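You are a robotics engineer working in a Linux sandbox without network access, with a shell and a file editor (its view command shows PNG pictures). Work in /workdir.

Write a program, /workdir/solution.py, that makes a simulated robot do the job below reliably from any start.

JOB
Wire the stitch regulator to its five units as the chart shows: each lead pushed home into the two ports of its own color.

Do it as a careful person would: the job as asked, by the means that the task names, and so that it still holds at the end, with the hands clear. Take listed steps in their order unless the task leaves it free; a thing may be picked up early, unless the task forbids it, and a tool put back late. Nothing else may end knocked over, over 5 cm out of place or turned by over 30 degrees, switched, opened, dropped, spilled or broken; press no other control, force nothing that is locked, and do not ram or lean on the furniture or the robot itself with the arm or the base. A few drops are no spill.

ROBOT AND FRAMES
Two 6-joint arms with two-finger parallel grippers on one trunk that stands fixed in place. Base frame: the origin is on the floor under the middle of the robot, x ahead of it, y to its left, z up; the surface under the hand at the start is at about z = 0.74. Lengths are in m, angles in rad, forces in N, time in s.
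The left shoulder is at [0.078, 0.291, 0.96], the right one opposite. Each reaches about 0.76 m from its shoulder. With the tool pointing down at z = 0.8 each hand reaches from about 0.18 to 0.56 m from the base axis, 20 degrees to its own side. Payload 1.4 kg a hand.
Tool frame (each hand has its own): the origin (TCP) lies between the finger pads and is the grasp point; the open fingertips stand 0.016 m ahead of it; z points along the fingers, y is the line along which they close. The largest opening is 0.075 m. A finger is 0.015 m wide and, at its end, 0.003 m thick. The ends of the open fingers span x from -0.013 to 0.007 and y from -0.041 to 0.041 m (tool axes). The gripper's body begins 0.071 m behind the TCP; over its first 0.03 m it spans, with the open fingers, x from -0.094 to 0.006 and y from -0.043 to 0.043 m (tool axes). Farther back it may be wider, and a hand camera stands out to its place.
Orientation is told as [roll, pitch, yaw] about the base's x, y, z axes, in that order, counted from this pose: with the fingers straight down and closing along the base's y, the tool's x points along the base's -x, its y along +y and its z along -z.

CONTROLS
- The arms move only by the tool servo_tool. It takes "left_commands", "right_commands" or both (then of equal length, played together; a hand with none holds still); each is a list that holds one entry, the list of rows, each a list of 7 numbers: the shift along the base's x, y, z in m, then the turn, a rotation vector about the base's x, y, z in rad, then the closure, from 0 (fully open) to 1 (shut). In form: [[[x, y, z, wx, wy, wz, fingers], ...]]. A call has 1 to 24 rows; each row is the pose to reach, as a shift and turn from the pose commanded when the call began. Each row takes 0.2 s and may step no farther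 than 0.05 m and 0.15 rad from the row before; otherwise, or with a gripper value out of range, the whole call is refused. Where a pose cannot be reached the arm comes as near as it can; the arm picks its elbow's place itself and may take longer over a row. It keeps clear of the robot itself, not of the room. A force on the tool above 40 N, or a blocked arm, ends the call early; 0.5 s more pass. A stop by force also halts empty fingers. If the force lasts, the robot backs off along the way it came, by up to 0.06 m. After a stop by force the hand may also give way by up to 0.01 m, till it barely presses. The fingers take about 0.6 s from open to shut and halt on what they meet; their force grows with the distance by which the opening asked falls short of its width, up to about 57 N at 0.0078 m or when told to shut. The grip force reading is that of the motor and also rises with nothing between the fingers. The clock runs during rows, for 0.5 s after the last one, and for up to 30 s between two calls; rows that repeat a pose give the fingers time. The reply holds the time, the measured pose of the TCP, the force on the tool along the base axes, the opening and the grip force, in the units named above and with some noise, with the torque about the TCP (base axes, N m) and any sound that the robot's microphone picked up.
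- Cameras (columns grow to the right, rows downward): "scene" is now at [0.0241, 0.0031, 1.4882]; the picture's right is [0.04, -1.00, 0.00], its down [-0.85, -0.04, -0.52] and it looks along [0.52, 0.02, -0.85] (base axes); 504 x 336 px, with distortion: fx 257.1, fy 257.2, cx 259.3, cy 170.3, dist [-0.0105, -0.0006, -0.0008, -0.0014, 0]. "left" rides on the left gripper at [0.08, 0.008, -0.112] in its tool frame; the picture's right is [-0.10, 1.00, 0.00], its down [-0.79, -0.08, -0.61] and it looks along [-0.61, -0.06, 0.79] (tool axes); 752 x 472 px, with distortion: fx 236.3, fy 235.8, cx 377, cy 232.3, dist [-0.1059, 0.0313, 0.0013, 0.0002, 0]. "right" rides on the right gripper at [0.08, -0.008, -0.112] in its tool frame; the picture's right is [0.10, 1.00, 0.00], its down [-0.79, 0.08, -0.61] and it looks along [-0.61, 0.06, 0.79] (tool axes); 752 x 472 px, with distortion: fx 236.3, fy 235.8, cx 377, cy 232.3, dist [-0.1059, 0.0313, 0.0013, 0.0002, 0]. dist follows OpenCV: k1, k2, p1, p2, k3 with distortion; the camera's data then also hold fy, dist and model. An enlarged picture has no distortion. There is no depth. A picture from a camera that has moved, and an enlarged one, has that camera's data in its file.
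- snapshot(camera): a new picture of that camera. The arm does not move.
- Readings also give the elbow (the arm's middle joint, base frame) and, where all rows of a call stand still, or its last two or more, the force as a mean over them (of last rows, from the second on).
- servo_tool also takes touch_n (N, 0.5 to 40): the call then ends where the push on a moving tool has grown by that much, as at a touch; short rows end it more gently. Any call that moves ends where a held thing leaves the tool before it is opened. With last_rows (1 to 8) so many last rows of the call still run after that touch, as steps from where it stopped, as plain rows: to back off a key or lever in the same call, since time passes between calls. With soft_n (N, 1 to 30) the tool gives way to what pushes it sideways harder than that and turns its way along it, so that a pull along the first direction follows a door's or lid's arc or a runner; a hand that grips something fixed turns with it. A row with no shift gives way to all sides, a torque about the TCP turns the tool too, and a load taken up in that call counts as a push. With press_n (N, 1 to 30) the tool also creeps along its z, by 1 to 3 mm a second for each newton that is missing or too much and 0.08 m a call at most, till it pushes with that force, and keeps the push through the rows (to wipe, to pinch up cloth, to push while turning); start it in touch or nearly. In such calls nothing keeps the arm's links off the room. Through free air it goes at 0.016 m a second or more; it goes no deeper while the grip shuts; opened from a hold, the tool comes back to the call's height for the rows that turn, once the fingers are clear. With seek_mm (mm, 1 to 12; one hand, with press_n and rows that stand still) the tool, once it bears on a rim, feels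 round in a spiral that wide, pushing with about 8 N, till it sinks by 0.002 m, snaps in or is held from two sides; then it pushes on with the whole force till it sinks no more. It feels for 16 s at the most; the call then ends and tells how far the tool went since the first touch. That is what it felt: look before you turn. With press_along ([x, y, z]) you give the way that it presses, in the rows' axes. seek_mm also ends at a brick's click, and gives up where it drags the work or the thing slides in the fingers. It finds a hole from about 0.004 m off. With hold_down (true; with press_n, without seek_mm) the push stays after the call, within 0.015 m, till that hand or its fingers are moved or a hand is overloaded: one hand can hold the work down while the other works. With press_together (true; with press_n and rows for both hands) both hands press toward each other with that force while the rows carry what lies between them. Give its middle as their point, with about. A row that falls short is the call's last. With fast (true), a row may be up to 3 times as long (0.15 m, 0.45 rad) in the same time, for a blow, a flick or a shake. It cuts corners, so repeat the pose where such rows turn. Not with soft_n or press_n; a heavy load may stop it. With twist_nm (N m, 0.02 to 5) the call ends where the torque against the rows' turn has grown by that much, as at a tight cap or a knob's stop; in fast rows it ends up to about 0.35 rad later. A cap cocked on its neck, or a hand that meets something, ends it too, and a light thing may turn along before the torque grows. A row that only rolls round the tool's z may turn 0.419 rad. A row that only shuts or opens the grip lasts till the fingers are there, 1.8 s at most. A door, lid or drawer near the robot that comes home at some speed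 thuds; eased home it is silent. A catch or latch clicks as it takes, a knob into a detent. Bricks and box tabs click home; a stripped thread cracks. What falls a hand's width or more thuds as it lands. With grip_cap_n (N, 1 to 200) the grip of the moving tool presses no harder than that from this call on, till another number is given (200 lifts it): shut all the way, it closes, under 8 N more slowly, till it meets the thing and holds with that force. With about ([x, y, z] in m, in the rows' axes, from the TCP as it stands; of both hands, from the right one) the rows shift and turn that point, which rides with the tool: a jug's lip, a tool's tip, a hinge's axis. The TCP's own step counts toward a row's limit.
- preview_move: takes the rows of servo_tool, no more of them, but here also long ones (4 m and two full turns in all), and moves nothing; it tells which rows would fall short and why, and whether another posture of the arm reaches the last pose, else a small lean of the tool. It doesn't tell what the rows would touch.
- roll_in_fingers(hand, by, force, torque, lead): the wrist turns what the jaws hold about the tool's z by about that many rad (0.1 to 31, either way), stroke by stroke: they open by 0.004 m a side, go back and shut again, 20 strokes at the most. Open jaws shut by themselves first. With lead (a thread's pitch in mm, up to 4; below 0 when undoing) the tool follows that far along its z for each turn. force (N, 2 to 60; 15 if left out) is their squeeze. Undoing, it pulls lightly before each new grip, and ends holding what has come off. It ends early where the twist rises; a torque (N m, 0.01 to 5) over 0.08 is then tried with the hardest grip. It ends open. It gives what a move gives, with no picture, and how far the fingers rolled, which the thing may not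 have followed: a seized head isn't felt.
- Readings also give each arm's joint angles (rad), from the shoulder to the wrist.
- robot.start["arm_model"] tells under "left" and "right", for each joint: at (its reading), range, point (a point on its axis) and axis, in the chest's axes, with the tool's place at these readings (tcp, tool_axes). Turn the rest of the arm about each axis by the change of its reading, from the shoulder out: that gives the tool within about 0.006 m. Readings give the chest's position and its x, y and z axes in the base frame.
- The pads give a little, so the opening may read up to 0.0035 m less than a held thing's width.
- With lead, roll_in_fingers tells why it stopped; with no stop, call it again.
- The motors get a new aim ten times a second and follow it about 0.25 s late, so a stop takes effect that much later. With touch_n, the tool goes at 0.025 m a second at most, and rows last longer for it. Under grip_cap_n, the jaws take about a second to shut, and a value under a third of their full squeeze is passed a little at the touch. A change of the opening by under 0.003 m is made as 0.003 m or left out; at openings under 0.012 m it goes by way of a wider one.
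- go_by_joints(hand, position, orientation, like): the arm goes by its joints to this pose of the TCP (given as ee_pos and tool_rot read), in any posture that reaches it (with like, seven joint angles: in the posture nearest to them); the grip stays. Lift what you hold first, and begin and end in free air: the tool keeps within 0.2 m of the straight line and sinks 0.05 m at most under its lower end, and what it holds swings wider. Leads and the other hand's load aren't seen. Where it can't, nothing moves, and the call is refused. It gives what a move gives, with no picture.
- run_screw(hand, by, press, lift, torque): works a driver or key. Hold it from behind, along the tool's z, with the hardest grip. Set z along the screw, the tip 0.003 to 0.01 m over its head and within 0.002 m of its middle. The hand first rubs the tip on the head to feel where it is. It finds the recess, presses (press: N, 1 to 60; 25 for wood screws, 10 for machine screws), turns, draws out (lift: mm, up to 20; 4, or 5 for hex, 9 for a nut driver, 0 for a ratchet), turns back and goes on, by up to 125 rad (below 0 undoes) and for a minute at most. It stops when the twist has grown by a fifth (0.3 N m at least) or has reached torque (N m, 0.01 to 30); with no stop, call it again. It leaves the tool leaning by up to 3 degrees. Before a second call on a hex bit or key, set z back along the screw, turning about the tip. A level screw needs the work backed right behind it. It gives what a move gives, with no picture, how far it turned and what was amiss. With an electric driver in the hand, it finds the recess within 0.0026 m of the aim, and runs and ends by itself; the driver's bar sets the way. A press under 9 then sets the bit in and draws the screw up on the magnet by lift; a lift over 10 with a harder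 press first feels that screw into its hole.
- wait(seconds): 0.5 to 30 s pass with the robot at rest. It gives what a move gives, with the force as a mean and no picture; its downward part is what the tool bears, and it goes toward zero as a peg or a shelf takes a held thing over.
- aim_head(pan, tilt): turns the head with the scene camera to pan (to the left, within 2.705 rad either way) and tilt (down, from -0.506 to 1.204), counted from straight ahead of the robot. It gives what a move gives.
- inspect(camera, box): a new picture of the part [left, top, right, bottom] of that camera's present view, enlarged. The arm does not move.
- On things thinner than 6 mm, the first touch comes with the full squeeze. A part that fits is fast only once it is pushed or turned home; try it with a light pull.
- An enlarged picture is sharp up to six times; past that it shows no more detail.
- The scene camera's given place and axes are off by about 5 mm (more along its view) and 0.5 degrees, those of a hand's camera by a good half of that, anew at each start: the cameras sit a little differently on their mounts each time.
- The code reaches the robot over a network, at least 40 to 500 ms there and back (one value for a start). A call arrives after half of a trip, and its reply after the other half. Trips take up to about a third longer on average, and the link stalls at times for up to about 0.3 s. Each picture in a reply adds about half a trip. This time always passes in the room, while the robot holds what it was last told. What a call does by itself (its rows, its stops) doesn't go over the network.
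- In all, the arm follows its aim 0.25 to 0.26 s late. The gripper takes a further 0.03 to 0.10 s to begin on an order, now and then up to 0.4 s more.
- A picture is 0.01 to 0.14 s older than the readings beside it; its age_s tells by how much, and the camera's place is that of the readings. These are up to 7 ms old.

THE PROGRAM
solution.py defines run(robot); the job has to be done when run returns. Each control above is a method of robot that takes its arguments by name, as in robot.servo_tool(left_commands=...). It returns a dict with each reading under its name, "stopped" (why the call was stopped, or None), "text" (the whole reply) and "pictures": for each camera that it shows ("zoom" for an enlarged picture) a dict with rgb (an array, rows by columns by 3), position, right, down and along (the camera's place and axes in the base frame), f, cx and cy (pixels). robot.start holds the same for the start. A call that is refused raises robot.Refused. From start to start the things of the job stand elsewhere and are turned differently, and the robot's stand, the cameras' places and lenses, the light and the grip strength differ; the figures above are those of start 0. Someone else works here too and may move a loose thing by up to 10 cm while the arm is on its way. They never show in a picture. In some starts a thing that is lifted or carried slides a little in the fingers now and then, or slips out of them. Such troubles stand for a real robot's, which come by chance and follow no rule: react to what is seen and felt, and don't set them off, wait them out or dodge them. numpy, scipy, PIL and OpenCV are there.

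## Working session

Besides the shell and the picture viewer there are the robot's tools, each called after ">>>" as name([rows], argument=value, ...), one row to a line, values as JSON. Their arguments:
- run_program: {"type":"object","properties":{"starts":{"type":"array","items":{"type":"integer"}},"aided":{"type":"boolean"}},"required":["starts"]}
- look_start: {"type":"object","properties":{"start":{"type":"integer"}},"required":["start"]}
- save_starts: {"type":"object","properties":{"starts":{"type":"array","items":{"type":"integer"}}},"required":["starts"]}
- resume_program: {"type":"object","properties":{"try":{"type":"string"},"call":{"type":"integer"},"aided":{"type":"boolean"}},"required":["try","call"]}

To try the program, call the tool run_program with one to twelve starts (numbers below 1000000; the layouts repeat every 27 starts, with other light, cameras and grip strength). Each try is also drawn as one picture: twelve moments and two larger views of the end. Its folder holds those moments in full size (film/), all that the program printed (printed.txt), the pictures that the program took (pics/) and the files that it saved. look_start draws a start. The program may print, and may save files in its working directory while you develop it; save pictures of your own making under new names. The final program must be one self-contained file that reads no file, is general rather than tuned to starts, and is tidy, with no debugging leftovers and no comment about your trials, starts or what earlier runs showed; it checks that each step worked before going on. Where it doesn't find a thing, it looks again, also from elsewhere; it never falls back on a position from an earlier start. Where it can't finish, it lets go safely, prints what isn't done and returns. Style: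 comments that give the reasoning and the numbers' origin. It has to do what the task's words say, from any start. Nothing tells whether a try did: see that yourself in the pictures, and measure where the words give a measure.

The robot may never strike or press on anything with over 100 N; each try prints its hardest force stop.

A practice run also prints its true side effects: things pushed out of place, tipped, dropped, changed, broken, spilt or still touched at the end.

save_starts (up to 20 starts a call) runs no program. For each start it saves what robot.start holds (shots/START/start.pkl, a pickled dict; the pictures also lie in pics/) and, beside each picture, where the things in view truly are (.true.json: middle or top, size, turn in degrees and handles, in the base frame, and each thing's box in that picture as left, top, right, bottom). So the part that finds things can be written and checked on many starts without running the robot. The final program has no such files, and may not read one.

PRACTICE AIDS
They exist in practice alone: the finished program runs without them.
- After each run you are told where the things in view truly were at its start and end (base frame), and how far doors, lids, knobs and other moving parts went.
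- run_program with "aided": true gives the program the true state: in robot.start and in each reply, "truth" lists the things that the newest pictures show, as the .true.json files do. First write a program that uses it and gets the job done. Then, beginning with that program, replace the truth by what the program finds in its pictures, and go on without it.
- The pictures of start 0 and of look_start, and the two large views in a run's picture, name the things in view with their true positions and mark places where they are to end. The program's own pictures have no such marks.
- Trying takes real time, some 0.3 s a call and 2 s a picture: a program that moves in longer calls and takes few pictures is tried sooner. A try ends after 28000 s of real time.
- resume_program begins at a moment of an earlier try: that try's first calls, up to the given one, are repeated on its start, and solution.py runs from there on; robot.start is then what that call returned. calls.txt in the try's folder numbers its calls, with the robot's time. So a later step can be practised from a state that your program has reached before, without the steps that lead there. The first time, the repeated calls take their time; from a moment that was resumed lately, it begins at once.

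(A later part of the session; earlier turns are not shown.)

```bash
cd /workdir && cat src/f_room.py src/g_space.py src/h_layout.py
```

```text
# ---------------------------------------------------------------------------
# The head's camera: where the row stands, and where the plugs lie
# ---------------------------------------------------------------------------
HEAD_POSES = [(0, 0.95), (0, 0.85), (0.12, 1.05), (-0.12, 1.0)]     # pan, tilt


def search_row(view):
    """The row's rough pose: the level one, facing the robot, that puts most colour onto its plates."""
    xs, ys, headings = np.meshgrid(np.arange(0.42, 0.68, 0.004), np.arange(-0.3, 0.3, 0.004), np.radians(np.arange(-12, 13, 1.5)))
    score = 0
    for colour, along in PORTS:
        if colour != "black":
            image = cv2.GaussianBlur(view.map(colour), (0, 0), 1.5)
            spots = np.stack([xs - along * np.sin(headings), ys + along * np.cos(headings), 0 * xs + PORT_Z], -1)
            score = score + np.minimum(sample(image, view.project(spots)), 0.7)
    best = np.unravel_index(score.argmax(), score.shape)
    return level([xs[best], ys[best], PORT_Z], headings[best]) if score[best] > 2.0 else None


class Head:
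    """The scene camera. Its own small error of pose is learnt together with the row's pose."""

    def __init__(self, robot):
        self.robot, self.camera, self.error = robot, Camera(robot, "scene"), np.zeros(6)
        self.aimed = None

    def aim(self, number):
        pose = HEAD_POSES[number % len(HEAD_POSES)]
        if pose != self.aimed:
            self.robot.aim_head(pan=pose[0], tilt=pose[1])
            self.aimed = pose
            self.look()

    def look(self, at=None, zoom=1):
        view = self.camera.whole() if zoom == 1 else self.camera.enlarged(self.camera.lens.told + self.error, at, zoom)
        view.pose = view.told + self.error
        return view

    def find_row(self):
        row = search_row(self.camera.lens)
        if row is None:
            return None
        views = [self.look(row([0, along, 0]), 4) for along in (0.13, -0.14)]
        sights = [(view, *plate_spots(view, row, 0.015)) for view in views]
        if min(len(points) for _, points, _ in sights) < 3:
            return None

        def moved(x):
            return level(row.p + np.r_[x[6:8], 0], row.heading() + x[8])

        def misses(x):
            return np.concatenate([(view.project(moved(x)(row.inv()(points)), view.told + x[:6]) - spots).ravel()
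                                   for view, points, spots in sights])

        # The camera is specified to about 5 mm and half a degree.
        x, _, error = solve(misses, 1.0, information_of([0.005] * 3, [0.009] * 3, 0.05, 0.05, 0.2), steps=10)
        self.error = x[:6]
        return moved(x) if np.median(np.abs(error)) < 1.5 else None


# ---------------------------------------------------------------------------
# Room for the hands
# ---------------------------------------------------------------------------
# What stands on and round the table, as boxes (low and high corner) in the row's frame.
FIXTURES = np.array([
    [[0.0, -0.355, -1], [1, 0.375, 0.036]],         # the units
    [[0.010, 0.150, -1], [1, 0.285, 0.078]],        # the encoders' wheels
    [[0.008, -0.262, -1], [1, -0.148, 0.105]],      # the screen
    [[0.080, -0.30, -1], [1, 0.40, 0.40]],          # the chart
    [[-1, -1, -1], [1, -0.535, 1]],                 # the wall on the right
    [[-0.12, 0.51, -1], [1, 1, 0.08]],              # the cone of thread
    [[-0.30, 0.58, -1], [1, 1, 0.35]]])             # the sewing machine
# The robot's own pedestal and shoulders, base frame, with the margin that its controller keeps.
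OWN_BODY = np.array([[[-1, -1, 0], [0.160, 1, 0.885]], [[-1, -1, 0], [0.125, 1, 1.0]]])
TABLE_EDGE = -0.28                                  # the table's front edge, row frame
GRASP_OPENING = 0.036
FINGER_ENDS = np.array([[0.0053, 0, 0.0148], [-0.006, 0, 0.0166]])     # the two corners of a finger's end
# A plug is pushed in with the fingers leaning by this much, port by port: with less, their sloping backs meet
# the unit's upper edge before the plug is home (the screen is the highest); with more, the camera meets the
# table where the plug is picked up.
PLUGGING_PITCH = np.radians([35] * 8 + [38, 35])


def hand_balls():
    """The hand as balls (x, y, z, radius) in the tool's frame: the edges of the fingers, then body and camera."""
    edges = [((0.0053, 0.022, 0.0148), (0.006, 0.035, -0.071)), ((-0.006, 0.022, 0.0166), (-0.094, 0.035, -0.064))]
    fingers = [np.linspace(a, b, 12) * [1, side, 1] for a, b in edges for side in (1, -1)]
    body = itertools.product((-0.094, -0.044, 0.006), (-0.05, 0, 0.05), (-0.071, -0.101))
    return np.vstack([np.c_[np.vstack(fingers), np.zeros(48)], [(*point, 0.002) for point in body],
                      [0.08, 0, -0.112, 0.032], [0.04, 0, -0.125, 0.02], [-0.044, 0, -0.14, 0.04]])


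HAND_BALLS = hand_balls()


def grasp_pose(plug, backward, pitch):
    """The tool's pose on a plug that lies on the table. Forward, the tip points away from the hand's camera
    and the body's front stays free, as needed for plugging in. Backward, it can only be turned and moved.
    The fingers end 4 mm over the plug's underside, which is a cable's thickness."""
    R = aim(np.zeros(3), np.pi * backward, pitch).R
    ends = FINGER_ENDS @ R.T
    corner = X * (0.004 if backward else -0.010) + Z * (0.004 - BODY[2] + ends[0, 2] - ends[:, 2].min())
    tool = plug @ Pose(corner - ends[0], R)
    lowest = min(tool(FINGER_ENDS + Y * side * GRASP_OPENING / 2)[:, 2].min() for side in (1, -1))
    return tool.shifted(Z * max(TABLE + 0.002 - lowest, 0))


def park_pose(hand):
    """High and to the side, where the arm hides nothing of the table from the head."""
    return aim([0.29, 0.30 * hand.side, 1.09], 0, np.radians(30))


def ports_of(colour):
    return [number for number, port in enumerate(PORTS) if port[0] == colour]


def gap(points, radii, boxes):
    """The least distance between balls and boxes."""
    outside = np.maximum(boxes[:, 0] - points[:, None], points[:, None] - boxes[:, 1])
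    return (np.linalg.norm(np.maximum(outside, 0), axis=2) + np.minimum(outside.max(2), 0) - radii[:, None]).min()


class Space:
    def __init__(self, row):
        self.row = row
        self.filled = set()                         # numbers of the ports that have their plug
        self.snapped = set()                        # and of those where it was heard to snap in
        self.first_seen = {}                        # by port and pose of the head: how far its plug seemed from home
        self.bodies = {}                            # by port: the half sizes of its plug as it stands there
        self.pushes = Counter()                     # by port: how often its plug was pushed again
        self.tippings = defaultdict(list)           # by colour: in which sense and where a plug was tipped over

    def fill(self, number, body):
        self.filled.add(number)
        self.first_seen[number], self.bodies[number] = {}, body

    def vacate(self, number):
        self.filled.discard(number)
        self.snapped.discard(number)

    def empty(self, colour):
        return [number for number in ports_of(colour) if number not in self.filled]

    def port(self, number):
        return self.row @ level([0, PORTS[number][1], 0], 0)

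    def home(self, number):
        """The pose of a plug that is home: its body rests against the plate."""
        return self.port(number) @ level([-BODY[0], 0, 0], 0)

    def clearance(self, hand, q):
        tool, joints, _ = hand.chain(q + hand.offsets(q))
        points = np.vstack([tool(HAND_BALLS[:, :3]), joints[3:5], np.linspace(joints[2], joints[3], 4)[:3]])
        points = self.row.inv()(points + hand.errors[10:])
        radii = np.r_[HAND_BALLS[:, 3], [0.05] * 5]
        plugs = [[[-0.04, PORTS[n][1] - 0.009, -0.008], [0, PORTS[n][1] + 0.009, 0.008]] for n in self.filled]
        other = self.row.inv()([0.24, -0.30 * hand.side, 1.2]) + np.array([[-0.13, -0.06, -0.13], [0.13, 0.06, 0.2]])
        over_table = (points[:, 2] + PORT_Z - TABLE - radii)[48:]       # the fingers are meant to come near it
        tool, joints, _ = hand.chain(q)             # the controller goes by the readings
        own = gap(np.vstack([tool(HAND_BALLS[48:, :3]), joints[3:]]), np.r_[HAND_BALLS[48:, 3], [0.06] * 3], OWN_BODY)
        return min(gap(points, radii, np.array([*FIXTURES, *plugs, other])), over_table.min(), own)

    def allows(self, hand, tool, margin):
        """Whether the hand can take this pose and the one 35 mm above it, with a margin (1: ample, 0: none)."""
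        q = None
        for pose in (tool, tool.shifted(Z * 0.035)):
            q = hand.joints_for(pose, q)
            if hand.room(q) < 0.025 + 0.07 * margin or self.clearance(hand, q) < 0.001 + 0.006 * margin:
                return False
        return True

    def ways(self, hand, goal, height, start):
        """Paths up to a height, across and down to the goal: the plainest first, then higher ones, ones that
        keep farther from the row, one that rises last and one that swings by the joints."""
        now = hand.true_at(start)
        for higher, back in ((0, 0), (0, 0.05), (0.04, 0), (0.04, 0.05), (0.09, 0), (0.09, 0.06)):
            a, b = [pose.shifted(Z * max(height + higher - pose.p[2], 0)) for pose in (now, goal)]
            limit = max(a.p[0], b.p[0]) - back
            yield hand.path(a, *[pose.shifted(X * min(limit - pose.p[0], 0)) for pose in (a, b)], b, goal, start=start)
        a, b = [pose.shifted(Z * max(height - pose.p[2], 0)) for pose in (now, goal)]
        if b.p[2] > a.p[2] + 0.05:
            yield hand.path(a, b.shifted(Z * (a.p[2] - b.p[2])), goal, start=start)
        up = hand.path(a, start=start) or [start]
        across = hand.swing(b, up[-1])
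        if across and min(hand.true_at(q).p[2] for q in across) > height - 0.02:
            down = hand.path(goal, start=across[-1])
            yield down and up + across + down

    def route(self, hand, goal, height, start=None):
        """The first of those paths that is free, or None."""
        start = hand.q if start is None else start
        least = min(0.004, self.clearance(hand, start) - 0.002)
        return next((path for path in self.ways(hand, goal, height, start)
                     if path and all(self.clearance(hand, q) > least for q in path[:-1])), None)

    def way_out(self, hand):
        """A path to the parking place: a free one, else the one with the most room."""
        goal, height = park_pose(hand), PORT_Z + 0.08
        paths = (path for path in self.ways(hand, goal, height, hand.q) if path)
        return self.route(hand, goal, height) or max(paths, key=lambda path: min(self.clearance(hand, q) for q in path),
                                                     default=hand.swing(goal, hand.q))


class Layout:
    """What the head sees: the loose plugs, best first, where each lead covers the table and where it lies
    under another one, and how far the plugs in the ports are from home."""
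    STEP = 0.001

    def __init__(self, head, space, zoom=3.4, least=1.1):
        row = space.row
        xs = row.p[0] + np.arange(TABLE_EDGE - 0.02, -0.004, self.STEP)
        ys = row.p[1] + np.arange(-0.54, 0.54, self.STEP)
        self.corner = np.array([xs[0], ys[0]])
        self.cover = {colour: np.zeros((len(ys), len(xs)), "f4") for colour in COLOURS}
        light = np.zeros((len(ys), len(xs)), "f4")
        self.seated, self.moved = {}, set()
        found = {colour: [] for colour in COLOURS}
        for along in (0.33, 0.0, -0.33):
            view = head.look(row([-0.13, along * 0.96, -0.04]), zoom)
            low, high = row([TABLE_EDGE, along - 0.18, 0])[:2], row([-0.01, along + 0.18, 0])[:2]
            for number in space.filled:
                if abs(PORTS[number][1] - along) < 0.165:
                    short, share = self.seated[number] = self.standing_out(view, space, number)
                    # From the same pose of the head, a plug that has not moved is seen again within 0.7 mm.
                    if share > 0.5 and short > space.first_seen[number].setdefault(head.aimed, short) + 0.0011:
                        self.moved.add(number)
            light = np.maximum(light, np.multiply(*view.warp(view.rgb.max(2), plane(xs, ys, TABLE + 0.004))))
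            for colour in COLOURS:
                cover, seen = from_above(view, colour, xs, ys, TABLE + 0.004, dark=0.52)
                self.cover[colour] = np.maximum(self.cover[colour], cover * seen)
                for score, plug in find_plugs(view, colour, low, high, 0.00125)[:4]:
                    plug, share = fit_plug(view, plug, colour, [0.003, 0.003, 0.0005, 0.005, 0.005, 0.12], (0.003, 0.002))
                    plugged = [view.project(space.home(n).p) for n in space.filled if PORTS[n][0] == colour]
                    if (row.inv()(plug.p)[0] < -0.018 and score + share > least
                            and all(np.linalg.norm(view.project(plug.p) - spot) > 0.024 * view.f[0] for spot in plugged)):
                        found[colour].append((score + share, plug))
        self.plugs = {}
        for colour, plugs in found.items():
            plugs.sort(key=lambda item: -item[0])
            self.plugs[colour] = [(score, plug) for n, (score, plug) in enumerate(plugs)
                                  if all(np.linalg.norm(plug.p - other.p) > 0.016 for _, other in plugs[:n])]
        # Blur tints the black cable where it crosses a coloured one; it is still much darker.
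        for colour in COLOURS[1:]:
            has = self.cover[colour] > 0.5
            dark = has & (light < 0.55 * np.median(light[has] if has.any() else 0))
            self.cover[colour][dark], self.cover["black"][dark] = 0, 1
        self.crossings = [crossing for colour in COLOURS for crossing in self.gaps(colour)]

    @staticmethod
    def standing_out(view, space, number):
        """How far a port's plug is from home, by the outline of its rear, and the share of that which fits."""
        colour = PORTS[number][0]
        fits = [fit_plug(view, space.home(number) @ level([-short, 0, 0], 0), colour, [0.003, 0.001, 0.0002, *[0.002] * 3],
                         hidden=lambda points, _: points[:, 0] > 0.005, body=space.bodies[number])
                for short in np.arange(0, TIPS[colour][0], 0.005)]
        plug, share = max([(fits[0][0], fits[0][1] + 0.1)] + fits[1:], key=lambda item: item[1])
        return -space.home(number).inv()(plug.p)[0], share

    def not_home(self, space):
        """The filled ports whose plug has been pulled at, is seen to stand out, or was neither heard to snap
        in nor seen home. A plug that is home is mostly seen within 2 mm of its place; if more pushes do not
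        change what is seen, it is the sight that errs."""
        def doubtful(number, short, share):
            if number not in space.snapped:
                return short > 0.0015 or share < 0.5
            return share > 0.6 and short > 0.0022 + 0.0007 * space.pushes[number]

        return [number for number in space.filled & set(self.seated)
                if number in self.moved or doubtful(number, *self.seated[number])]

    def gaps(self, colour):
        """Where another lead lies on this one, which then shows in pieces: (upper lead, this lead, spot)."""
        count, labels, stats, _ = cv2.connectedComponentsWithStats((self.cover[colour] > 0.5).astype("u1"))
        pieces = [np.argwhere(labels == n)[:, ::-1] for n in range(1, count) if np.hypot(*stats[n, 2:4]) * self.STEP > 0.024]
        for a, b in itertools.combinations(pieces, 2):
            apart = cdist(a, b)
            i, k = np.unravel_index(apart.argmin(), apart.shape)
            line = np.linspace(a[i], b[k], 9)[2:-2]
            cover, upper = max((sample(self.cover[other], line).mean(), other) for other in COLOURS if other != colour)
            if apart[i, k] * self.STEP < 0.026 and cover > 0.4:
                yield upper, colour, self.corner + self.STEP * line.mean(0)

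    def pinned(self, colour, plug):
        """From 0 to about 1: how surely lifting this plug would drag another lead along."""
        return max((np.exp(-np.linalg.norm(spot - plug.p[:2]) / 0.08) for _, under, spot in self.crossings if under == colour), default=0)

    def clutter(self, colour, plug, length, width):
        """The share of a patch round a plug that other leads cover."""
        patch = np.array([[a, b, 0] for a in np.arange(-length, length, 0.003) for b in np.arange(-width, width, 0.003)])
        spots = (plug(patch)[:, :2] - self.corner) / self.STEP
        return sum(sample(cover, spots).mean() for other, cover in self.cover.items() if other != colour)
```

```bash
cd /workdir && cat src/i_plan.py src/k_run.py exp/dbg.py
```

```text
# ---------------------------------------------------------------------------
# What to do next. The plugs lie with their tips toward the robot, and a wrist rolls only 120 degrees
# either way. So most plugs are first taken backward, laid down pointing sideways, and taken anew.
# ---------------------------------------------------------------------------
CABLE = 0.31                                # length of a cable between its plugs
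CARRY = PORT_Z + 0.03                       # at this height a held plug passes over those that are in
# A grasp of a plug, and the port to push it into or the spot to lay it on. With both, it is set down on that
# spot on its way to the port and taken anew with the pitch for plugging in. The spare spots serve for
# taking it anew once more, or for tipping it over, should it not lie flat.
Step = namedtuple("Step", "cost hand colour plug backward pitch port spot spare", defaults=[()])


def direction(start, end):
    return np.arctan2(*(end - start)[1::-1])


class Planner:
    def __init__(self, hands, space):
        self.hands, self.space = hands, space
        self.tried = []                     # the steps so far: a plug that still lies as it did asks for another way
        self.failures = Counter()           # by colour
        self.current = None                 # the colour in work
        self.clearings = Counter()          # by colour: how many plugs were moved out of its way
        # What it costs each hand to serve each port: an arm pushes best straight ahead.
        self.serves = {}
        for hand, n in itertools.product(hands, range(len(PORTS))):
            q = hand.joints_for(grasp_pose(space.home(n), False, PLUGGING_PITCH[n]))
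            if hand.room(q) > 0.15 and abs(q[0]) < np.radians(48):
                self.serves[hand, n] = (q[0] / np.radians(35)) ** 2

    def under_lead(self, colour, point):
        """Whether a point lies where a lead will hang between its ports (half an ellipse), or so near
        that the fingers would not get by."""
        a, b = (PORTS[n][1] for n in ports_of(colour))
        depth = 0.43 * np.sqrt(CABLE ** 2 - (a - b) ** 2)
        x, y, _ = self.space.row.inv()(point)
        return np.hypot((y - (a + b) / 2) / (abs(a - b) / 2 + 0.045), min(x + 0.05, 0) / (depth + 0.015)) < 1

    def task(self, colour, plug, loose):
        """The plug's port, the turn that brings it there without a loop in the cable, and the point
        from which the cable leads to it."""
        row, ports = self.space.row, ports_of(colour)
        empty = self.space.empty(colour)
        others = [other for other in loose if other is not plug]
        if len(empty) == 1:
            port, = empty
            first = self.space.port(sum(ports) - port)
            end, anchor = first([-0.04, 0, 0]), first([-0.08, 0, 0])
            to_left = port == ports[0]
        else:
            # Each plug turns away from the other, which gets the port that is nearer to it.
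            other = others[0] if others else plug @ level([-0.2, 0, 0], np.pi)
            port = max(empty, key=lambda n: np.linalg.norm(self.space.port(n).p - other.p))
            end, anchor = other.p, other([-0.07, 0, 0])
            anchor = anchor - row.R[:, 0] * max(row.inv()(anchor)[0] + 0.03, 0)
            to_left = np.sin(direction(end, plug.p) - row.heading()) > 0
        chord = (direction(end, plug.p) - row.heading()) % (2 * np.pi)
        heading = chord + wrap(plug.heading() - row.heading() - chord)
        return port, (0 if to_left else 2 * np.pi) - heading, anchor

    def penalty(self, hand, plug, backward):
        return sum(1.5 if step.hand is hand and step.backward == backward else 0.5
                   for step in self.tried if np.linalg.norm((step.plug - plug) * [1, 1, 1, 0, 0, 0.1]) < 0.022)

    def pluggings(self, colour, plug, port):
        """The grasps from which a hand can go on to the port, as steps, cheapest first. More upright
        fingers reach plugs that are turned 35 degrees farther, but have to take them anew on the way."""
        way = 3 * np.linalg.norm(self.space.port(port).p - plug.p)
        steps = [Step(self.serves[hand, port] + way + self.penalty(hand, plug, False) + 0.9 * (pitch < 0.5),
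                      hand, colour, plug, False, pitch, port, None)
                 for hand in self.hands for pitch in (PLUGGING_PITCH[port], *np.radians([20, 3, -12, -25]))
                 if (hand, port) in self.serves and abs(wrap(plug.heading() - direction(hand.points[0], plug.p))) < 2.3]
        return (step for step in sorted(steps, key=lambda step: step.cost)
                if self.space.allows(step.hand, grasp_pose(plug, False, step.pitch), 1))

    def plugging(self, layout, colour, plug, port):
        """The cheapest step that ends with the plug in its port, or None."""
        row, end = self.space.row, self.space.port(port)([-0.10, 0, 0])
        finished = [other for other in COLOURS if not self.space.empty(other)]
        spots = []
        for part, dx, dy, turned in itertools.product((0, 0.25, 0.5, 0.75, 1), (0, -0.03, 0.03), (0, -0.03, 0.03), (0.25, 0.5, 0.75, 1)):
            place = plug.p + part * (end - plug.p) + row.R @ [dx, dy, 0]
            spot = level([*place[:2], TABLE + BODY[2]], plug.heading() - turned * wrap(plug.heading() - row.heading()))
            if TABLE_EDGE + 0.045 < row.inv()(spot.p)[0] < -0.07:
                cost = 25 * layout.clutter(colour, spot, 0.036, 0.027) + sum(self.under_lead(lead, spot.p) for lead in finished)
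                spots.append((cost + 0.2 * turned + 6 * np.linalg.norm(spot.p - plug.p), spot))
        spots.sort(key=lambda item: item[0])
        for step in self.pluggings(colour, plug, port):
            if step.pitch == PLUGGING_PITCH[port]:
                return step
            for cost, spot in spots:
                if all(self.space.allows(step.hand, grasp_pose(spot, False, pitch), 1) for pitch in (PLUGGING_PITCH[port], step.pitch)):
                    return step._replace(cost=step.cost + cost, spot=spot)
        return None

    def spots(self, layout, colour, to_turn, anchor, avoid=None):
        """Where the plug could be laid, as (cost, pose, turn left to do), cheapest first. The cable is
        springy: a plug stays as it is laid only if it points away from the anchor on a nearly taut cable."""
        row, sense = self.space.row, np.sign(to_turn)
        finished = [other for other in COLOURS if not self.space.empty(other)]
        spots = []
        for left, bend, reach in itertools.product(np.radians(np.arange(30, max(np.degrees(abs(to_turn)), 170), 15)),
                                                   np.radians([-20, 0, 15, 30, 45, 60]), (0.10, 0.14, 0.18, 0.22)):
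            heading = row.heading() - sense * left
            place = level(anchor, heading - sense * bend)([reach, 0, 0])
            spot = level([*place[:2], TABLE + BODY[2]], heading)
            if not TABLE_EDGE + 0.045 < row.inv()(spot.p)[0] < -0.07 or avoid and self.under_lead(avoid, spot.p):
                continue
            cost = (bend / np.radians(55)) ** 2 + ((reach - 0.22) / 0.11) ** 2 + 0.4 * left
            cost += 25 * layout.clutter(colour, spot, 0.036, 0.027) + sum(self.under_lead(lead, spot.p) for lead in finished)
            spots.append((cost, spot, left))
        return sorted(spots, key=lambda item: item[0])

    def laying(self, layout, colour, plug, loose, avoid=None):
        """The cheapest step that lays the plug better, and from under the lead to avoid; or None."""
        port, to_turn, anchor = self.task(colour, plug, loose)
        sense = np.sign(to_turn)
        for margin in (1, 0.3):
            grasps = [(self.penalty(hand, plug, backward) + 1 - margin, hand, backward, pitch)
                      for hand in self.hands for backward in (True, False) for pitch in np.radians([15, 3, 25, -12, 35, 42, -25])
                      if self.space.allows(hand, grasp_pose(plug, backward, pitch), margin)]
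            if grasps:
                break
        best = None
        for cost, spot, left in self.spots(layout, colour, to_turn, anchor, avoid) if grasps else []:
            if best and cost >= best.cost:
                break
            # It should be fit to be plugged in from there, though the cable swings it back by up to 33 degrees.
            following = [left + swing < 3 and
                         next(self.pluggings(colour, level(spot.p, spot.heading() - sense * swing), port), None)
                         for swing in np.radians([5, 20, 33])]
            if not any(following) and not avoid and left > abs(to_turn) - 0.9:
                continue
            cost += np.mean([step.cost if step else 2.5 + left for step in following])
            for extra, hand, backward, pitch in sorted(grasps, key=lambda grasp: grasp[0]):
                if best and cost + extra >= best.cost:
                    break
                # The wrist has to roll the way that the plug is to turn.
                yaw = wrap(plug.heading() + np.pi * backward) + to_turn - sense * left
                goal = grasp_pose(spot, backward, pitch)
                if abs(yaw) < np.pi and self.space.allows(hand, goal, 1) and self.space.route(
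                        hand, goal, CARRY, hand.joints_for(grasp_pose(plug, backward, pitch))):
                    best = Step(cost + extra, hand, colour, plug, backward, pitch, None, spot)
        return best and best._replace(cost=best.cost + 1.5)

    def step_for(self, layout, colour, loose):
        steps = []
        for plug in loose:
            port, to_turn, _ = self.task(colour, plug, loose)
            # A lead that has cost many steps is let go the other way round too, which leaves a loop in it.
            stubborn = sum(step.colour == colour for step in self.tried) > 9
            step = self.plugging(layout, colour, plug, port) if abs(to_turn) < np.pi or stubborn else None
            if not step or step.cost > 2.5:
                steps.append(self.laying(layout, colour, plug, loose))
            steps.append(step)
        # Fingers that come down on another lead would catch it, and so would a plug that is lifted from under one.
        steps = [step._replace(cost=step.cost + 10 * layout.clutter(colour, step.plug, 0.018, 0.021)
                               + 4 * layout.pinned(colour, step.plug)) for step in steps if step]
        return min(steps, key=lambda step: step.cost, default=None)

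    def with_spare_spots(self, layout, step, loose):
        """They turn the plug about as the step would, and lie well back from the table's edge: a plug that
        is tipped over tumbles by up to 80 mm."""
        _, to_turn, anchor = self.task(step.colour, step.plug, loose[step.colour])
        return step._replace(spare=[spot for _, spot, _ in self.spots(layout, step.colour, to_turn, anchor)
                                    if self.space.row.inv()(spot.p)[0] > TABLE_EDGE + 0.12
                                    and abs(wrap(spot.heading() - (step.spot or step.plug).heading())) < 1.3])

    def pushing(self, layout):
        """The step for a plug that stands in its port but is not home, or None."""
        pushes = self.space.pushes
        for number in sorted(layout.not_home(self.space), key=pushes.__getitem__):
            hands = [hand for hand in self.hands if (hand, number) in self.serves]
            hands.sort(key=lambda hand: self.serves[hand, number])
            if hands and pushes[number] < 5:
                hand = hands[pushes[number] // 2 % len(hands)]
                pushes[number] += 1
                plug = self.space.home(number) @ level([-max(layout.seated[number][0], 0), 0, 0], 0)
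                return Step(0, hand, PORTS[number][0], plug, False, PLUGGING_PITCH[number], number, None)
        return None

    def next_step(self, layout, loose, insist=False):
        """A lead that is begun is finished first, and one that lies on another before that one. Else the one
        that would bury the fewest plugs comes next, and those plugs are moved out beforehand. With insist,
        no other lead is turned to while one is half done."""
        def buried(colour):
            return [(other, plug) for other in COLOURS for plug in loose[other]
                    if other != colour and self.under_lead(colour, plug.p)]

        def rank(colour):
            covered = [np.exp(-min(np.linalg.norm(spot - plug.p[:2]) for plug in loose[colour]) / 0.08)
                       for upper, lower, spot in layout.crossings if lower == colour and loose[upper]]
            return (self.failures[colour] // 3 - 4 * (colour in half_done) - 4 * (colour == self.current) + len(buried(colour))
                    + 2.5 * bool(covered) + 5 * max(covered, default=0), -max(plug.p[0] for plug in loose[colour]))

        half_done = [colour for colour in COLOURS if len(self.space.empty(colour)) == 1]
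        for colour in sorted((colour for colour in insist and half_done or COLOURS if loose[colour]), key=rank):
            step = self.step_for(layout, colour, loose[colour])
            if not step:
                continue
            self.current = colour
            for other, plug in buried(colour) if self.clearings[colour] < 3 else []:
                clearing = layout.pinned(other, plug) < 0.4 and self.laying(layout, other, plug, loose[other], avoid=colour)
                if clearing:
                    self.clearings[colour] += 1
                    step = clearing
                    break
            return self.with_spare_spots(layout, step, loose)
        return None


# ---------------------------------------------------------------------------
# The job
# ---------------------------------------------------------------------------
STEPS = 70                                  # a smooth run takes about 25


class Job:
    def __init__(self, robot):
        self.robot, self.head = robot, Head(robot)
        self.hands = [Hand(robot, name, robot.start["arm_model"][name]) for name in ("left", "right")]
        self.space = self.layout = None
        self.near = []                      # plugs as a hand's camera has seen them since the last change

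    def clear_view(self):
        for hand in self.hands:
            with suppress(Setback):
                hand.follow(hand.path(park_pose(hand)) or hand.swing(park_pose(hand), hand.q))

    def find_row(self):
        for number in range(len(HEAD_POSES)):
            self.head.aim(number)
            row = self.head.find_row()
            if row:
                return row
        raise Setback("the row of ports was not found")

    def survey(self, look):
        """Looks the table over and returns the loose plugs by colour. Later looks are taken with the head
        turned otherwise, and accept fainter plugs."""
        self.head.aim(look)
        layout = self.layout = Layout(self.head, self.space, least=1.1 - 0.08 * look)
        loose = {}
        for colour in COLOURS:
            plugs = layout.plugs[colour]
            # A plug has been pulled out if its port shows none and one too many lies clearly on the table.
            for number in self.space.filled & set(ports_of(colour)):
                if layout.seated[number][1] < 0.4 and sum(score > 1.5 for score, _ in plugs) > len(self.space.empty(colour)):
                    self.space.vacate(number)
            loose[colour] = [next((seen for seen in self.near[::-1] if np.linalg.norm(seen.p - plug.p) < 0.008
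                                   and abs(wrap(seen.heading() - plug.heading())) < 0.3), plug)
                             for _, plug in plugs[:len(self.space.empty(colour))]]
        note_layout(self.space.row, layout, loose)  #DBG
        return loose

    def choose(self, planner):
        """The next step, or None if all is done or nothing more can be done."""
        for look in range(5):
            loose = self.survey(look)
            step = planner.pushing(self.layout) or planner.next_step(self.layout, loose, look < 2)
            if step or len(self.space.filled) == len(PORTS):
                return step
        return None

    def work(self):
        self.clear_view()
        self.space = Space(self.find_row())
        note("row", fmt(self.space.row))  #DBG
        preset(self)  #DBG
        workers = {hand: Worker(hand, self.space) for hand in self.hands}
        for worker in workers.values():
            with suppress(Setback):             # a hand that fails here tries again before each of its steps
                worker.prepare()
            worker.withdraw()
        planner = Planner(self.hands, self.space)
        for _ in range(STEPS):
            step = self.choose(planner)
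            if step is None:
                return
            note_step(self.space.row, step, locals())  #DBG
            worker = workers[step.hand]
            planner.tried.append(step)
            try:
                worker.do(step)
                self.near = []
            except Setback as setback:
                note("SETBACK", setback)  #DBG
                planner.failures[step.colour] += 1
                self.near += [level([*worker.seen.p[:2], TABLE + BODY[2]], worker.seen.heading())] if worker.seen else []
            finally:
                worker.withdraw()
        self.survey(0)

    def undone(self):
        """What is left to do, in words."""
        if self.layout is None:
            return ["no lead is plugged in"]
        short = self.layout.not_home(self.space)
        return [f"the {colour} lead is not home in {'the regulator' if abs(along) < 0.12 else 'its unit'}"
                for number, (colour, along) in enumerate(PORTS) if number not in self.space.filled or number in short]


def run(robot):
    job = Job(robot)
    try:
        job.work()
    except (Setback, robot.Refused) as reason:
        print("Stopped:", reason)
    undone = job.undone()
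    print("Not done: " + "; ".join(undone) + "." if undone else "All ten plugs are home.")


import pickle, time
np.set_printoptions(precision=4,suppress=True,linewidth=200)
STEPS=50
FILLED=[]
def preset(job): pass
class Spy:
    def __init__(s,r): s.r=r; s.start=r.start; s.Refused=r.Refused; s.n=0; s.log=[]; s.truth=r.start.get('truth',[]); s.np=0; s.clock=0; s.moves=[]; s.pics=[]
    def __getattr__(s,name):
        def f(**k):
            r=getattr(s.r,name)(**k); s.n+=1; s.clock=r.get('clock',s.clock)
            s.log.append((s.n,name,k,{a:b for a,b in r.items() if a!='pictures'}))
            if r.get('truth'): s.truth=r['truth']
            ex=[l for l in r['text'].split('\n') if l.strip() and not l.startswith(('left_','right_','chest','head','clock','left joints','right joints','stops so far','heard','stopped in'))]
            if name not in('snapshot','inspect') and (r['stopped'] or ex): note('  !',name,r['stopped'],ex)
            return r
        return f
SPY=None; OUT=None
def note(*a):
    line=f"{SPY.n} "+' '.join(str(x) for x in a)
    OUT.write(line+'\n'); OUT.flush()
    if 'SETBACK' in line or 'ERROR' in line: print(line[:150])
def fmt(P): return f"{(P.p*1e3).round(1)} {np.degrees(Rotation.from_matrix(P.R).as_euler('xyz')).round(1)}"
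def f2(P): return f"({P.p[0]*1e3:.0f},{P.p[1]*1e3:.0f} {np.degrees(P.heading())%360:.0f})"
def d6(d): return f"{(d[:3]*1e3).round(1)} {np.degrees(d[3:]).round(1)}"
def truth_of(p,colour):
    T=[t for t in SPY.truth if t['name']==colour+' plug']
    return min(T,key=lambda t:np.linalg.norm(p-t['centre'])) if T else None
def off_truth(fit,colour):
    t=fit and truth_of(fit.p,colour)
    return f"err {((fit.p-t['centre'])*1e3).round()} {np.degrees(wrap(fit.heading()-np.radians(t['yaw']+90))):.0f}" if t else ''
def tip_truth(colour,port):
    t=truth_of(port.p,colour)
    return f"true {((port.inv()(t['centre'])+X*(BODY[0]+TIPS[colour][0]))*1e3).round()} {t['yaw']} {t['tilt']}" if t else ''
def note_tip(tag,w): note('  '+tag,fmt(w.port.inv()@w.hand.tool@w.tip()),w.hand.force,w.hand.heard,tip_truth(w.colour,w.port))
def trace(hand,start,path,way): SPY.moves.append((SPY.n,hand.name,start,np.array(path),way,hand.q,hand.lead.copy()))
def note_layout(row,layout,loose):
    note('LAYOUT t=%.0f'%SPY.clock,' '.join(c[:3]+':'+''.join(f2(row.inv()@p)+'%.1f'%s for s,p in layout.plugs[c][:len(loose[c])+1]) for c in COLOURS if layout.plugs[c]),' '.join(o[:3]+'>'+u[:3] for o,u,p in layout.crossings))
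    if layout.seated: note('SEATED',' '.join(f"{n}:{p*1e3:.1f}/{s:.1f}" for n,(p,s) in sorted(layout.seated.items())))
def note_step(row,s,L):
    note('STEP %.1f'%s.cost,s.hand.name,s.colour,f2(row.inv()@s.plug),'B' if s.backward else 'A',round(np.degrees(s.pitch)),'->','' if s.spot is None else f2(row.inv()@s.spot),'' if s.port is None else s.port)
_look=Hand.look
def look(self,*a,**k):
    v=_look(self,*a,**k); SPY.pics.append((SPY.n,self.name,v.pose.p,v.pose.R,self.tool.p,self.tool.R,v.balance)); return v
Hand.look=look
_hlook=Head.look
def hlook(self,*a,**k):
    v=_hlook(self,*a,**k); SPY.pics.append((SPY.n,'head',v.pose.p,v.pose.R,None,None,v.balance)); return v
Head.look=hlook
_run=run
def run(robot):
    global SPY,OUT
    SPY=Spy(robot); OUT=open('notes.txt','w')
    try: _run(SPY)
    except Exception:
        import traceback; note('ERROR',traceback.format_exc()); print(traceback.format_exc()[-600:])
    finally: pickle.dump((SPY.log,SPY.pics,SPY.moves),open('log.pkl','wb')); OUT.close(); print('calls',SPY.n,'clock',SPY.clock)
```

```bash
cd /workdir && sed -n 1,260p src/j_skills.py
```

```text
# ---------------------------------------------------------------------------
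# What a hand does
# ---------------------------------------------------------------------------
PADS = np.array([0, 0, 0.010])                      # tool frame: the middle of the patch by which a plug is held
BESIDE_MOUTH = 0.008                                # where a tip is put on a port's plate to feel for it
PLATE_DEPTH = 0.0005                                # how deep a tip seems to be that leans on a port's plate
# Another lead may arch before a port and be pinched there. A plug that comes down close to the plate
# from this height gets it under its body instead.
OVER_PORT = 0.033
STIFFNESS = np.array([80, 80, 80, 10, 10, 10.0])    # of the joints, N m per rad, from their give under known pushes


class Worker:
    """Carries out steps with one hand."""

    def __init__(self, hand, space):
        self.hand, self.space, self.row = hand, space, space.row
        self.calibrated = False
        self.held = None                    # the pose of the plug in the tool's frame
        self.body = BODY                    # its half sizes in that pose: along, between and across the pads
        self.plainly_held = False           # whether its outline bore that pose out
        self.lifted = None                  # the tool's pose over the spot where it took that plug
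        self.seen = None                    # the pose of the plug that was last seen from near
        self.colour = self.port = None      # of the plug in work

    def travel(self, goal, height=CARRY):
        path = self.space.route(self.hand, goal, height)
        if path is None:
            raise Setback("no free way")
        self.hand.follow(path)

    def calibrate(self):
        """The camera's seat on the hand from the fingers, then the arm's errors from views of the row."""
        hand = self.hand
        hand.opening = OPENING
        for x, y, yaw in ((-0.19, 0.2, 0), (-0.17, 0.12, -25), (-0.20, 0.28, 20)):
            self.travel(aim(self.row([x, y * hand.side, 0.09]), np.radians(yaw) * hand.side, 0))
            hand.look()
            view = hand.look(hand.tool.p, 3)
            tool, share = fit_fingers(view, hand.tool, hand.side)
            note(hand.name, "fingers", d6(tool - hand.tool), round(share, 2))  #DBG
            if share > 0.6:
                hand.mount = tool.inv() @ view.pose
                break
        else:
            raise Setback("the fingers were not made out")
        sightings = 0
        for x, y, z, yaw, pitch in ((-0.12, 0.2, 0.06, 0, 25), (-0.07, 0.06, 0.045, -15, 30), (-0.08, 0.22, 0.045, 20, 15),
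                                    (-0.09, 0.12, 0.05, 0, 35), (-0.10, 0.26, 0.05, -15, 30)):
            self.travel(aim(self.row([x, y * hand.side, z]), np.radians(yaw) * hand.side, np.radians(pitch)))
            sightings += self.sight()
            if sightings == 3:
                break
        if sightings < 2:
            raise Setback("the hand's camera did not find the ports")
        self.calibrated = True

    def prepare(self):
        self.hand.reset_command()
        if not self.calibrated:
            self.calibrate()

    def sight(self):
        view = self.hand.look()
        before = view.pose  #DBG
        fits = self.hand.sight_row(view, self.row)
        if fits is None or not self.calibrated: note("  sight", fits, d6(view.pose - before))  #DBG
        return fits is not None

    # --- taking and laying ---
    def see(self, plug, search=False):
        """A new look at a plug on the table; with search, one that may lie 3 cm from where it is thought."""
        view = self.hand.look(plug.p, 3 if search else 4)
        fit, share = refine_plug(view, self.colour, plug, search)
        note("  see", self.colour, fmt(self.row.inv() @ fit), round(share, 2), off_truth(fit, self.colour))  #DBG
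        if share < 0.35:
            raise Setback("the plug is not where it was seen")
        self.seen = fit
        return fit

    def grasp_on(self, plug, backward, pitch):
        """The tool's pose on a plug as seen. The pads square a plug that is rolled by a few degrees, but
        catch it by its edges if it lies aslant on a cable: then the hand slants with it, as far as it can.
        One that is rolled by 60 degrees or more is taken on its side."""
        roll, nose, heading = np.degrees(Rotation.from_matrix(plug.R).as_euler("xyz"))
        roll = (roll + 90) % 180 - 90
        tilt = np.sign([roll, nose]) * [np.interp(abs(roll), [4, 19, 40, 60], [0, 15, 15, 0]), np.clip(abs(nose) - 1.5, 0, 8)]
        for part in (1, 0.5, 0):
            slanted = Pose(plug.p, Rotation.from_euler("xyz", [*(part * tilt), heading], degrees=True).as_matrix())
            pose = grasp_pose(slanted, backward, pitch)
            if self.space.allows(self.hand, pose, 0):
                return pose
        raise Setback("the plug lies otherwise than planned")

    def is_round(self, plug, backward, pitch):
        """Whether the open fingers stand where they are to close."""
        miss = turn(-Z * plug.heading()) @ (self.hand.tool.p - self.grasp_on(plug, backward, pitch).p)
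        note("  grasp miss", (miss * 1e3).round(1), self.hand.force)  #DBG
        for_plugging = self.port is not None and (abs(plug.R[2, 2]) > 0.75 or self.colour in ROUND_TIPS)
        return (np.abs(miss + Z * 0.0005) < ([0.0035, 0.005, 0.0025] if for_plugging else [0.005, 0.005, 0.004])).all()

    def take(self, step):
        """Looks from ever nearer while the fingers come down. Returns the plug's roll between the pads."""
        hand, grasp = self.hand, (step.backward, step.pitch)
        hand.opening = GRASP_OPENING
        self.travel(self.grasp_on(step.plug, *grasp).shifted(Z * 0.04), CARRY + 0.04)
        plug = self.see(step.plug, search=True)
        if abs(wrap(plug.heading() - step.plug.heading())) > 0.6:
            raise Setback("the plug lies otherwise than planned")
        for attempt in range(4):
            if attempt % 2 == 0:
                hand.move(self.grasp_on(plug, *grasp).shifted(Z * 0.016), step=0.015)
                plug = self.see(plug)
            hand.move(self.grasp_on(plug, *grasp), step=0.008, touching=True)
            plug = self.see(plug)
            if self.is_round(plug, *grasp):
                return self.close_on(plug, step.backward, anyhow=True)
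        raise Setback("the fingers did not get round the plug")

    def take_anew(self, spot, pitch):
        """Sets the held plug down and takes it with this pitch. The fingers stay close on both sides, so that
        the cable cannot swing it away meanwhile; it may still push or pull it along them."""
        hand = self.hand
        self.set_down(spot)
        plug = hand.tool @ self.held
        plug = level([*plug.p[:2], TABLE + self.body[2]], plug.heading())
        before = np.arcsin(hand.tool.R[:, 2] @ plug.R[:, 0])
        self.loosen(2 * self.body[1] + 0.003)
        hand.move(*[grasp_pose(plug, False, between) for between in np.linspace(before, pitch, 4)[1:]], step=0.01, touching=True)
        if not self.is_round(plug, False, pitch):
            hand.move(grasp_pose(plug, False, pitch), step=0.005, touching=True)
        self.close_on(plug, False)
        self.lift(0.008, 0.0012)

    def close_on(self, plug, backward, anyhow=False):
        """The pads centre and square the plug; its place along them and its pitch stay as seen. The opening
        reads 1 mm less than the width of what is held; a cable that is caught as well adds 1.5 mm or more.
        With anyhow, a plug that is held on its side or by its edges will do. Returns its roll between the
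        pads as it was seen, or 0 if it can go into its port as it is held."""
        hand = self.hand
        seen = hand.tool.inv() @ plug
        along, across = unit(seen.R[:, 0] * [1, 0, 1]), -Y if backward else Y
        why = hand.grip(0)
        note("  width", hand.width, "held", fmt(Pose(seen.p * [1, 0, 1], np.c_[along, across, np.cross(along, across)])), "seen", fmt(seen))  #DBG
        flat, on_side = np.abs(hand.width + 0.001 - 2 * BODY[1:]) < 0.0009
        by_edges = 0.015 < hand.width < 0.0217 and np.abs(seen.R[1, 1:]).min() > np.sin(np.radians(8))
        fit = flat or on_side and self.colour in ROUND_TIPS
        if why or not (fit or anyhow and (on_side or by_edges)):
            raise Setback(why or "the fingers do not hold the plug alone")
        self.held = Pose(seen.p * [1, 0, 1], np.c_[along, across, np.cross(along, across)])
        self.body = ON_SIDE if on_side else BODY
        return 0 if fit else wrap(2 * turn_of((self.held.inv() @ seen).R)[0]) / 2

    def tip_over(self, roll, spots):
        """For a plug that is held on its side or by its edges: a bend or twist in its cable has stood it up, or
        it lay on something. It is let go on a free spot, rolled to within 35 degrees of flat, from where it falls
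        flat. A cable springs back by 40 degrees, so the plug is first rolled that much beyond flat, as far as
        the arm can. If the cable stands it up again, other spots and the other flat side get their turn."""
        hand, space = self.hand, self.space
        needed = np.pi / 2 if hand.width < 0.0155 else abs(roll)
        tried = space.tippings[self.colour]
        senses = sorted((1, -1), key=lambda sense: sum(s == sense for s, _ in tried) // 2 - 1.5 * (0 < -sense * roll < 1.35))
        spots = sorted(spots, key=lambda spot: sum(np.linalg.norm(spot.p - p) < 0.03 for _, p in tried))

        def rolled(spot, angle, heights, back=0.0):
            poses = (spot.shifted(Z * height) @ Pose(np.zeros(3), turn(X * angle)) @ self.held.inv() for height in heights)
            return next((pose for pose in poses if all(space.allows(hand, pose.shifted(-pose.R[:, 2] * b), 0.1) for b in {0, back})), None)

        for sense, most, spot in itertools.product(senses, np.radians([80, 55]), spots):
            goal = rolled(spot, sense * min(needed, np.radians(55)), (0.005, 0.011, 0.017), 0.03)
            beyond = goal and rolled(spot, sense * min(needed + np.radians(40), most), (0.03, 0.06, 0.09))
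            there = beyond and space.route(hand, spot.shifted(Z * 0.035) @ self.held.inv(), CARRY)
            back = there and hand.path(beyond, goal, step=0.015, start=there[-1])
            if back and min(space.clearance(hand, q) for q in back) > 0:
                note("  tipping", np.degrees([roll, needed, most]).round(), sense, f2(self.row.inv() @ spot), fmt(goal @ self.held))  #DBG
                tried.append((sense, spot.p))
                hand.follow(there + back, touching=True)
                self.let_go(-goal.R[:, 2] * 0.03)       # along the fingers, or the lower one would carry it off
                return
        raise Setback("the plug does not lie flat")

    def set_down(self, spot, run_up=0.0):
        """Lowers the held plug onto the spot, coming from this far behind it."""
        goal = spot.shifted(Z * (min(self.seen.p[2] - spot.p[2], 0.002) - 0.001)) @ self.held.inv()
        before = goal.shifted(0.012 * Z - run_up * spot.R[:, 0])
        self.travel(before if self.space.allows(self.hand, before, 0.3) else goal.shifted(0.012 * Z))
        self.hand.move(goal, step=0.01, touching=True)

    def loosen(self, opening):
        hand = self.hand
        hand.opening, hand.pull = opening, np.zeros(6)
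        hand.send([hand.q] * 3)
        self.held = None

    def let_go(self, away):
        self.loosen(GRASP_OPENING)
        self.hand.move(self.hand.tool.shifted(away), step=0.02)

    # --- plugging in ---
    def fit_held(self, doubts, front=True, guess=level([0, 0, 0], 0), view=None):
        """The held plug's pose in the tool's frame as the camera sees it, and the share of its outline that fits."""
        hand = self.hand
        view = view or hand.look(hand.tool(self.held.p), 5)

        def hidden(points, places):
            x, y, _ = hand.tool.inv()(places).T         # the pads sink in and hide a little of the sides
            return (np.abs(y) > self.body[1] - 0.0018) & (x < FINGERTIP[0] + 0.001) | (not front) & (points[:, 0] > 0)

        fit, share = fit_plug(view, hand.tool @ self.held @ guess, self.colour, doubts, hidden=hidden, body=self.body)
        return hand.tool.inv() @ fit, share

    def lift(self, along=0.002, across=0.002):
        self.lifted = self.hand.tool.shifted(Z * 0.035)
        self.hand.move(self.lifted, step=0.015)
        self.measure_hold(along, across)

    def see_hold(self, along, across):
        """How the held plug sits, which may have slid or tipped, and the share of its outline that fits."""
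        view = self.hand.look(self.hand.tool(self.held.p), 5)
        held, share = self.fit_held([along, 0.001, across, 0.01, 0.035, 0.005], view=view)
        if share < 0.75:
            guesses = [Pose([x, 0, z], turn(Y * pitch)) for x, z, pitch in
                       ((0, 0, 0), (0, -0.005, 0), (0, 0.005, 0), (0.012, 0, 0), (-0.012, 0, 0), (0, -0.002, 0.25), (0, 0.002, -0.25))]
            held, share = max([(held, share + 0.1)] + [
                self.fit_held([0.004 + along, 0.001, 2 * across, 0.01, 0.2, 0.005], guess=guess, view=view)
                for guess in guesses], key=lambda item: item[1])
        note("  hold", d6(self.held.inv() @ held - level([0, 0, 0], 0)), round(share, 2), self.hand.width)  #DBG
        return held, share

    def measure_hold(self, along=0.002, across=0.002):
        """Done over the table, where the outline is plain. Given is how far the plug may be from where it is
        thought, along and across its length. Glare on its top spoils the outline or feigns a tilt; a second
        look with the hand turned by 25 degrees is free of it."""
        hand = self.hand
        held, share = self.see_hold(along, across)
        if share < 0.8 or abs((self.held.inv() @ held).R[2, 0]) > 0.15:
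            yaw = np.copysign(np.radians(25), wrap(self.row.heading() - (hand.tool @ self.held).heading()))
            path = self.space.route(hand, hand.tool + np.r_[0, 0, 0, Z * yaw], 0)
            if path:
                hand.follow(path)
                held, share = max((held, share), self.see_hold(along, across), key=lambda item: item[1])
        self.plainly_held = share > 0.8
        if share > 0.4:
            self.held = held

    def has_slid(self):
        """Before the port, whose plate has the plug's own colour, only the plug's rear can be told."""
        held, share = self.fit_held([0.0002, 0.001, 0.003, 0.002, 0.002, 0.002], front=False)
        note("  slid?", d6(self.held.inv() @ held - level([0, 0, 0], 0)), round(share, 2), self.hand.width)  #DBG
        return np.linalg.norm(held.p - self.held.p) > 0.001 if share > 0.5 else self.colour != "black"

    def tip(self):
        """The pose of the held plug's tip in the tool's frame."""
        return self.held @ level([BODY[0] + TIPS[self.colour][0], 0, 0], 0)

    def tool_at(self, depth, aside=(0, 0), pitch=0.0):
        """The tool's pose that has the held plug's tip at this depth in the port."""
        return self.port @ Pose([depth, *aside], turn(Y * pitch)) @ self.tip().inv()
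```

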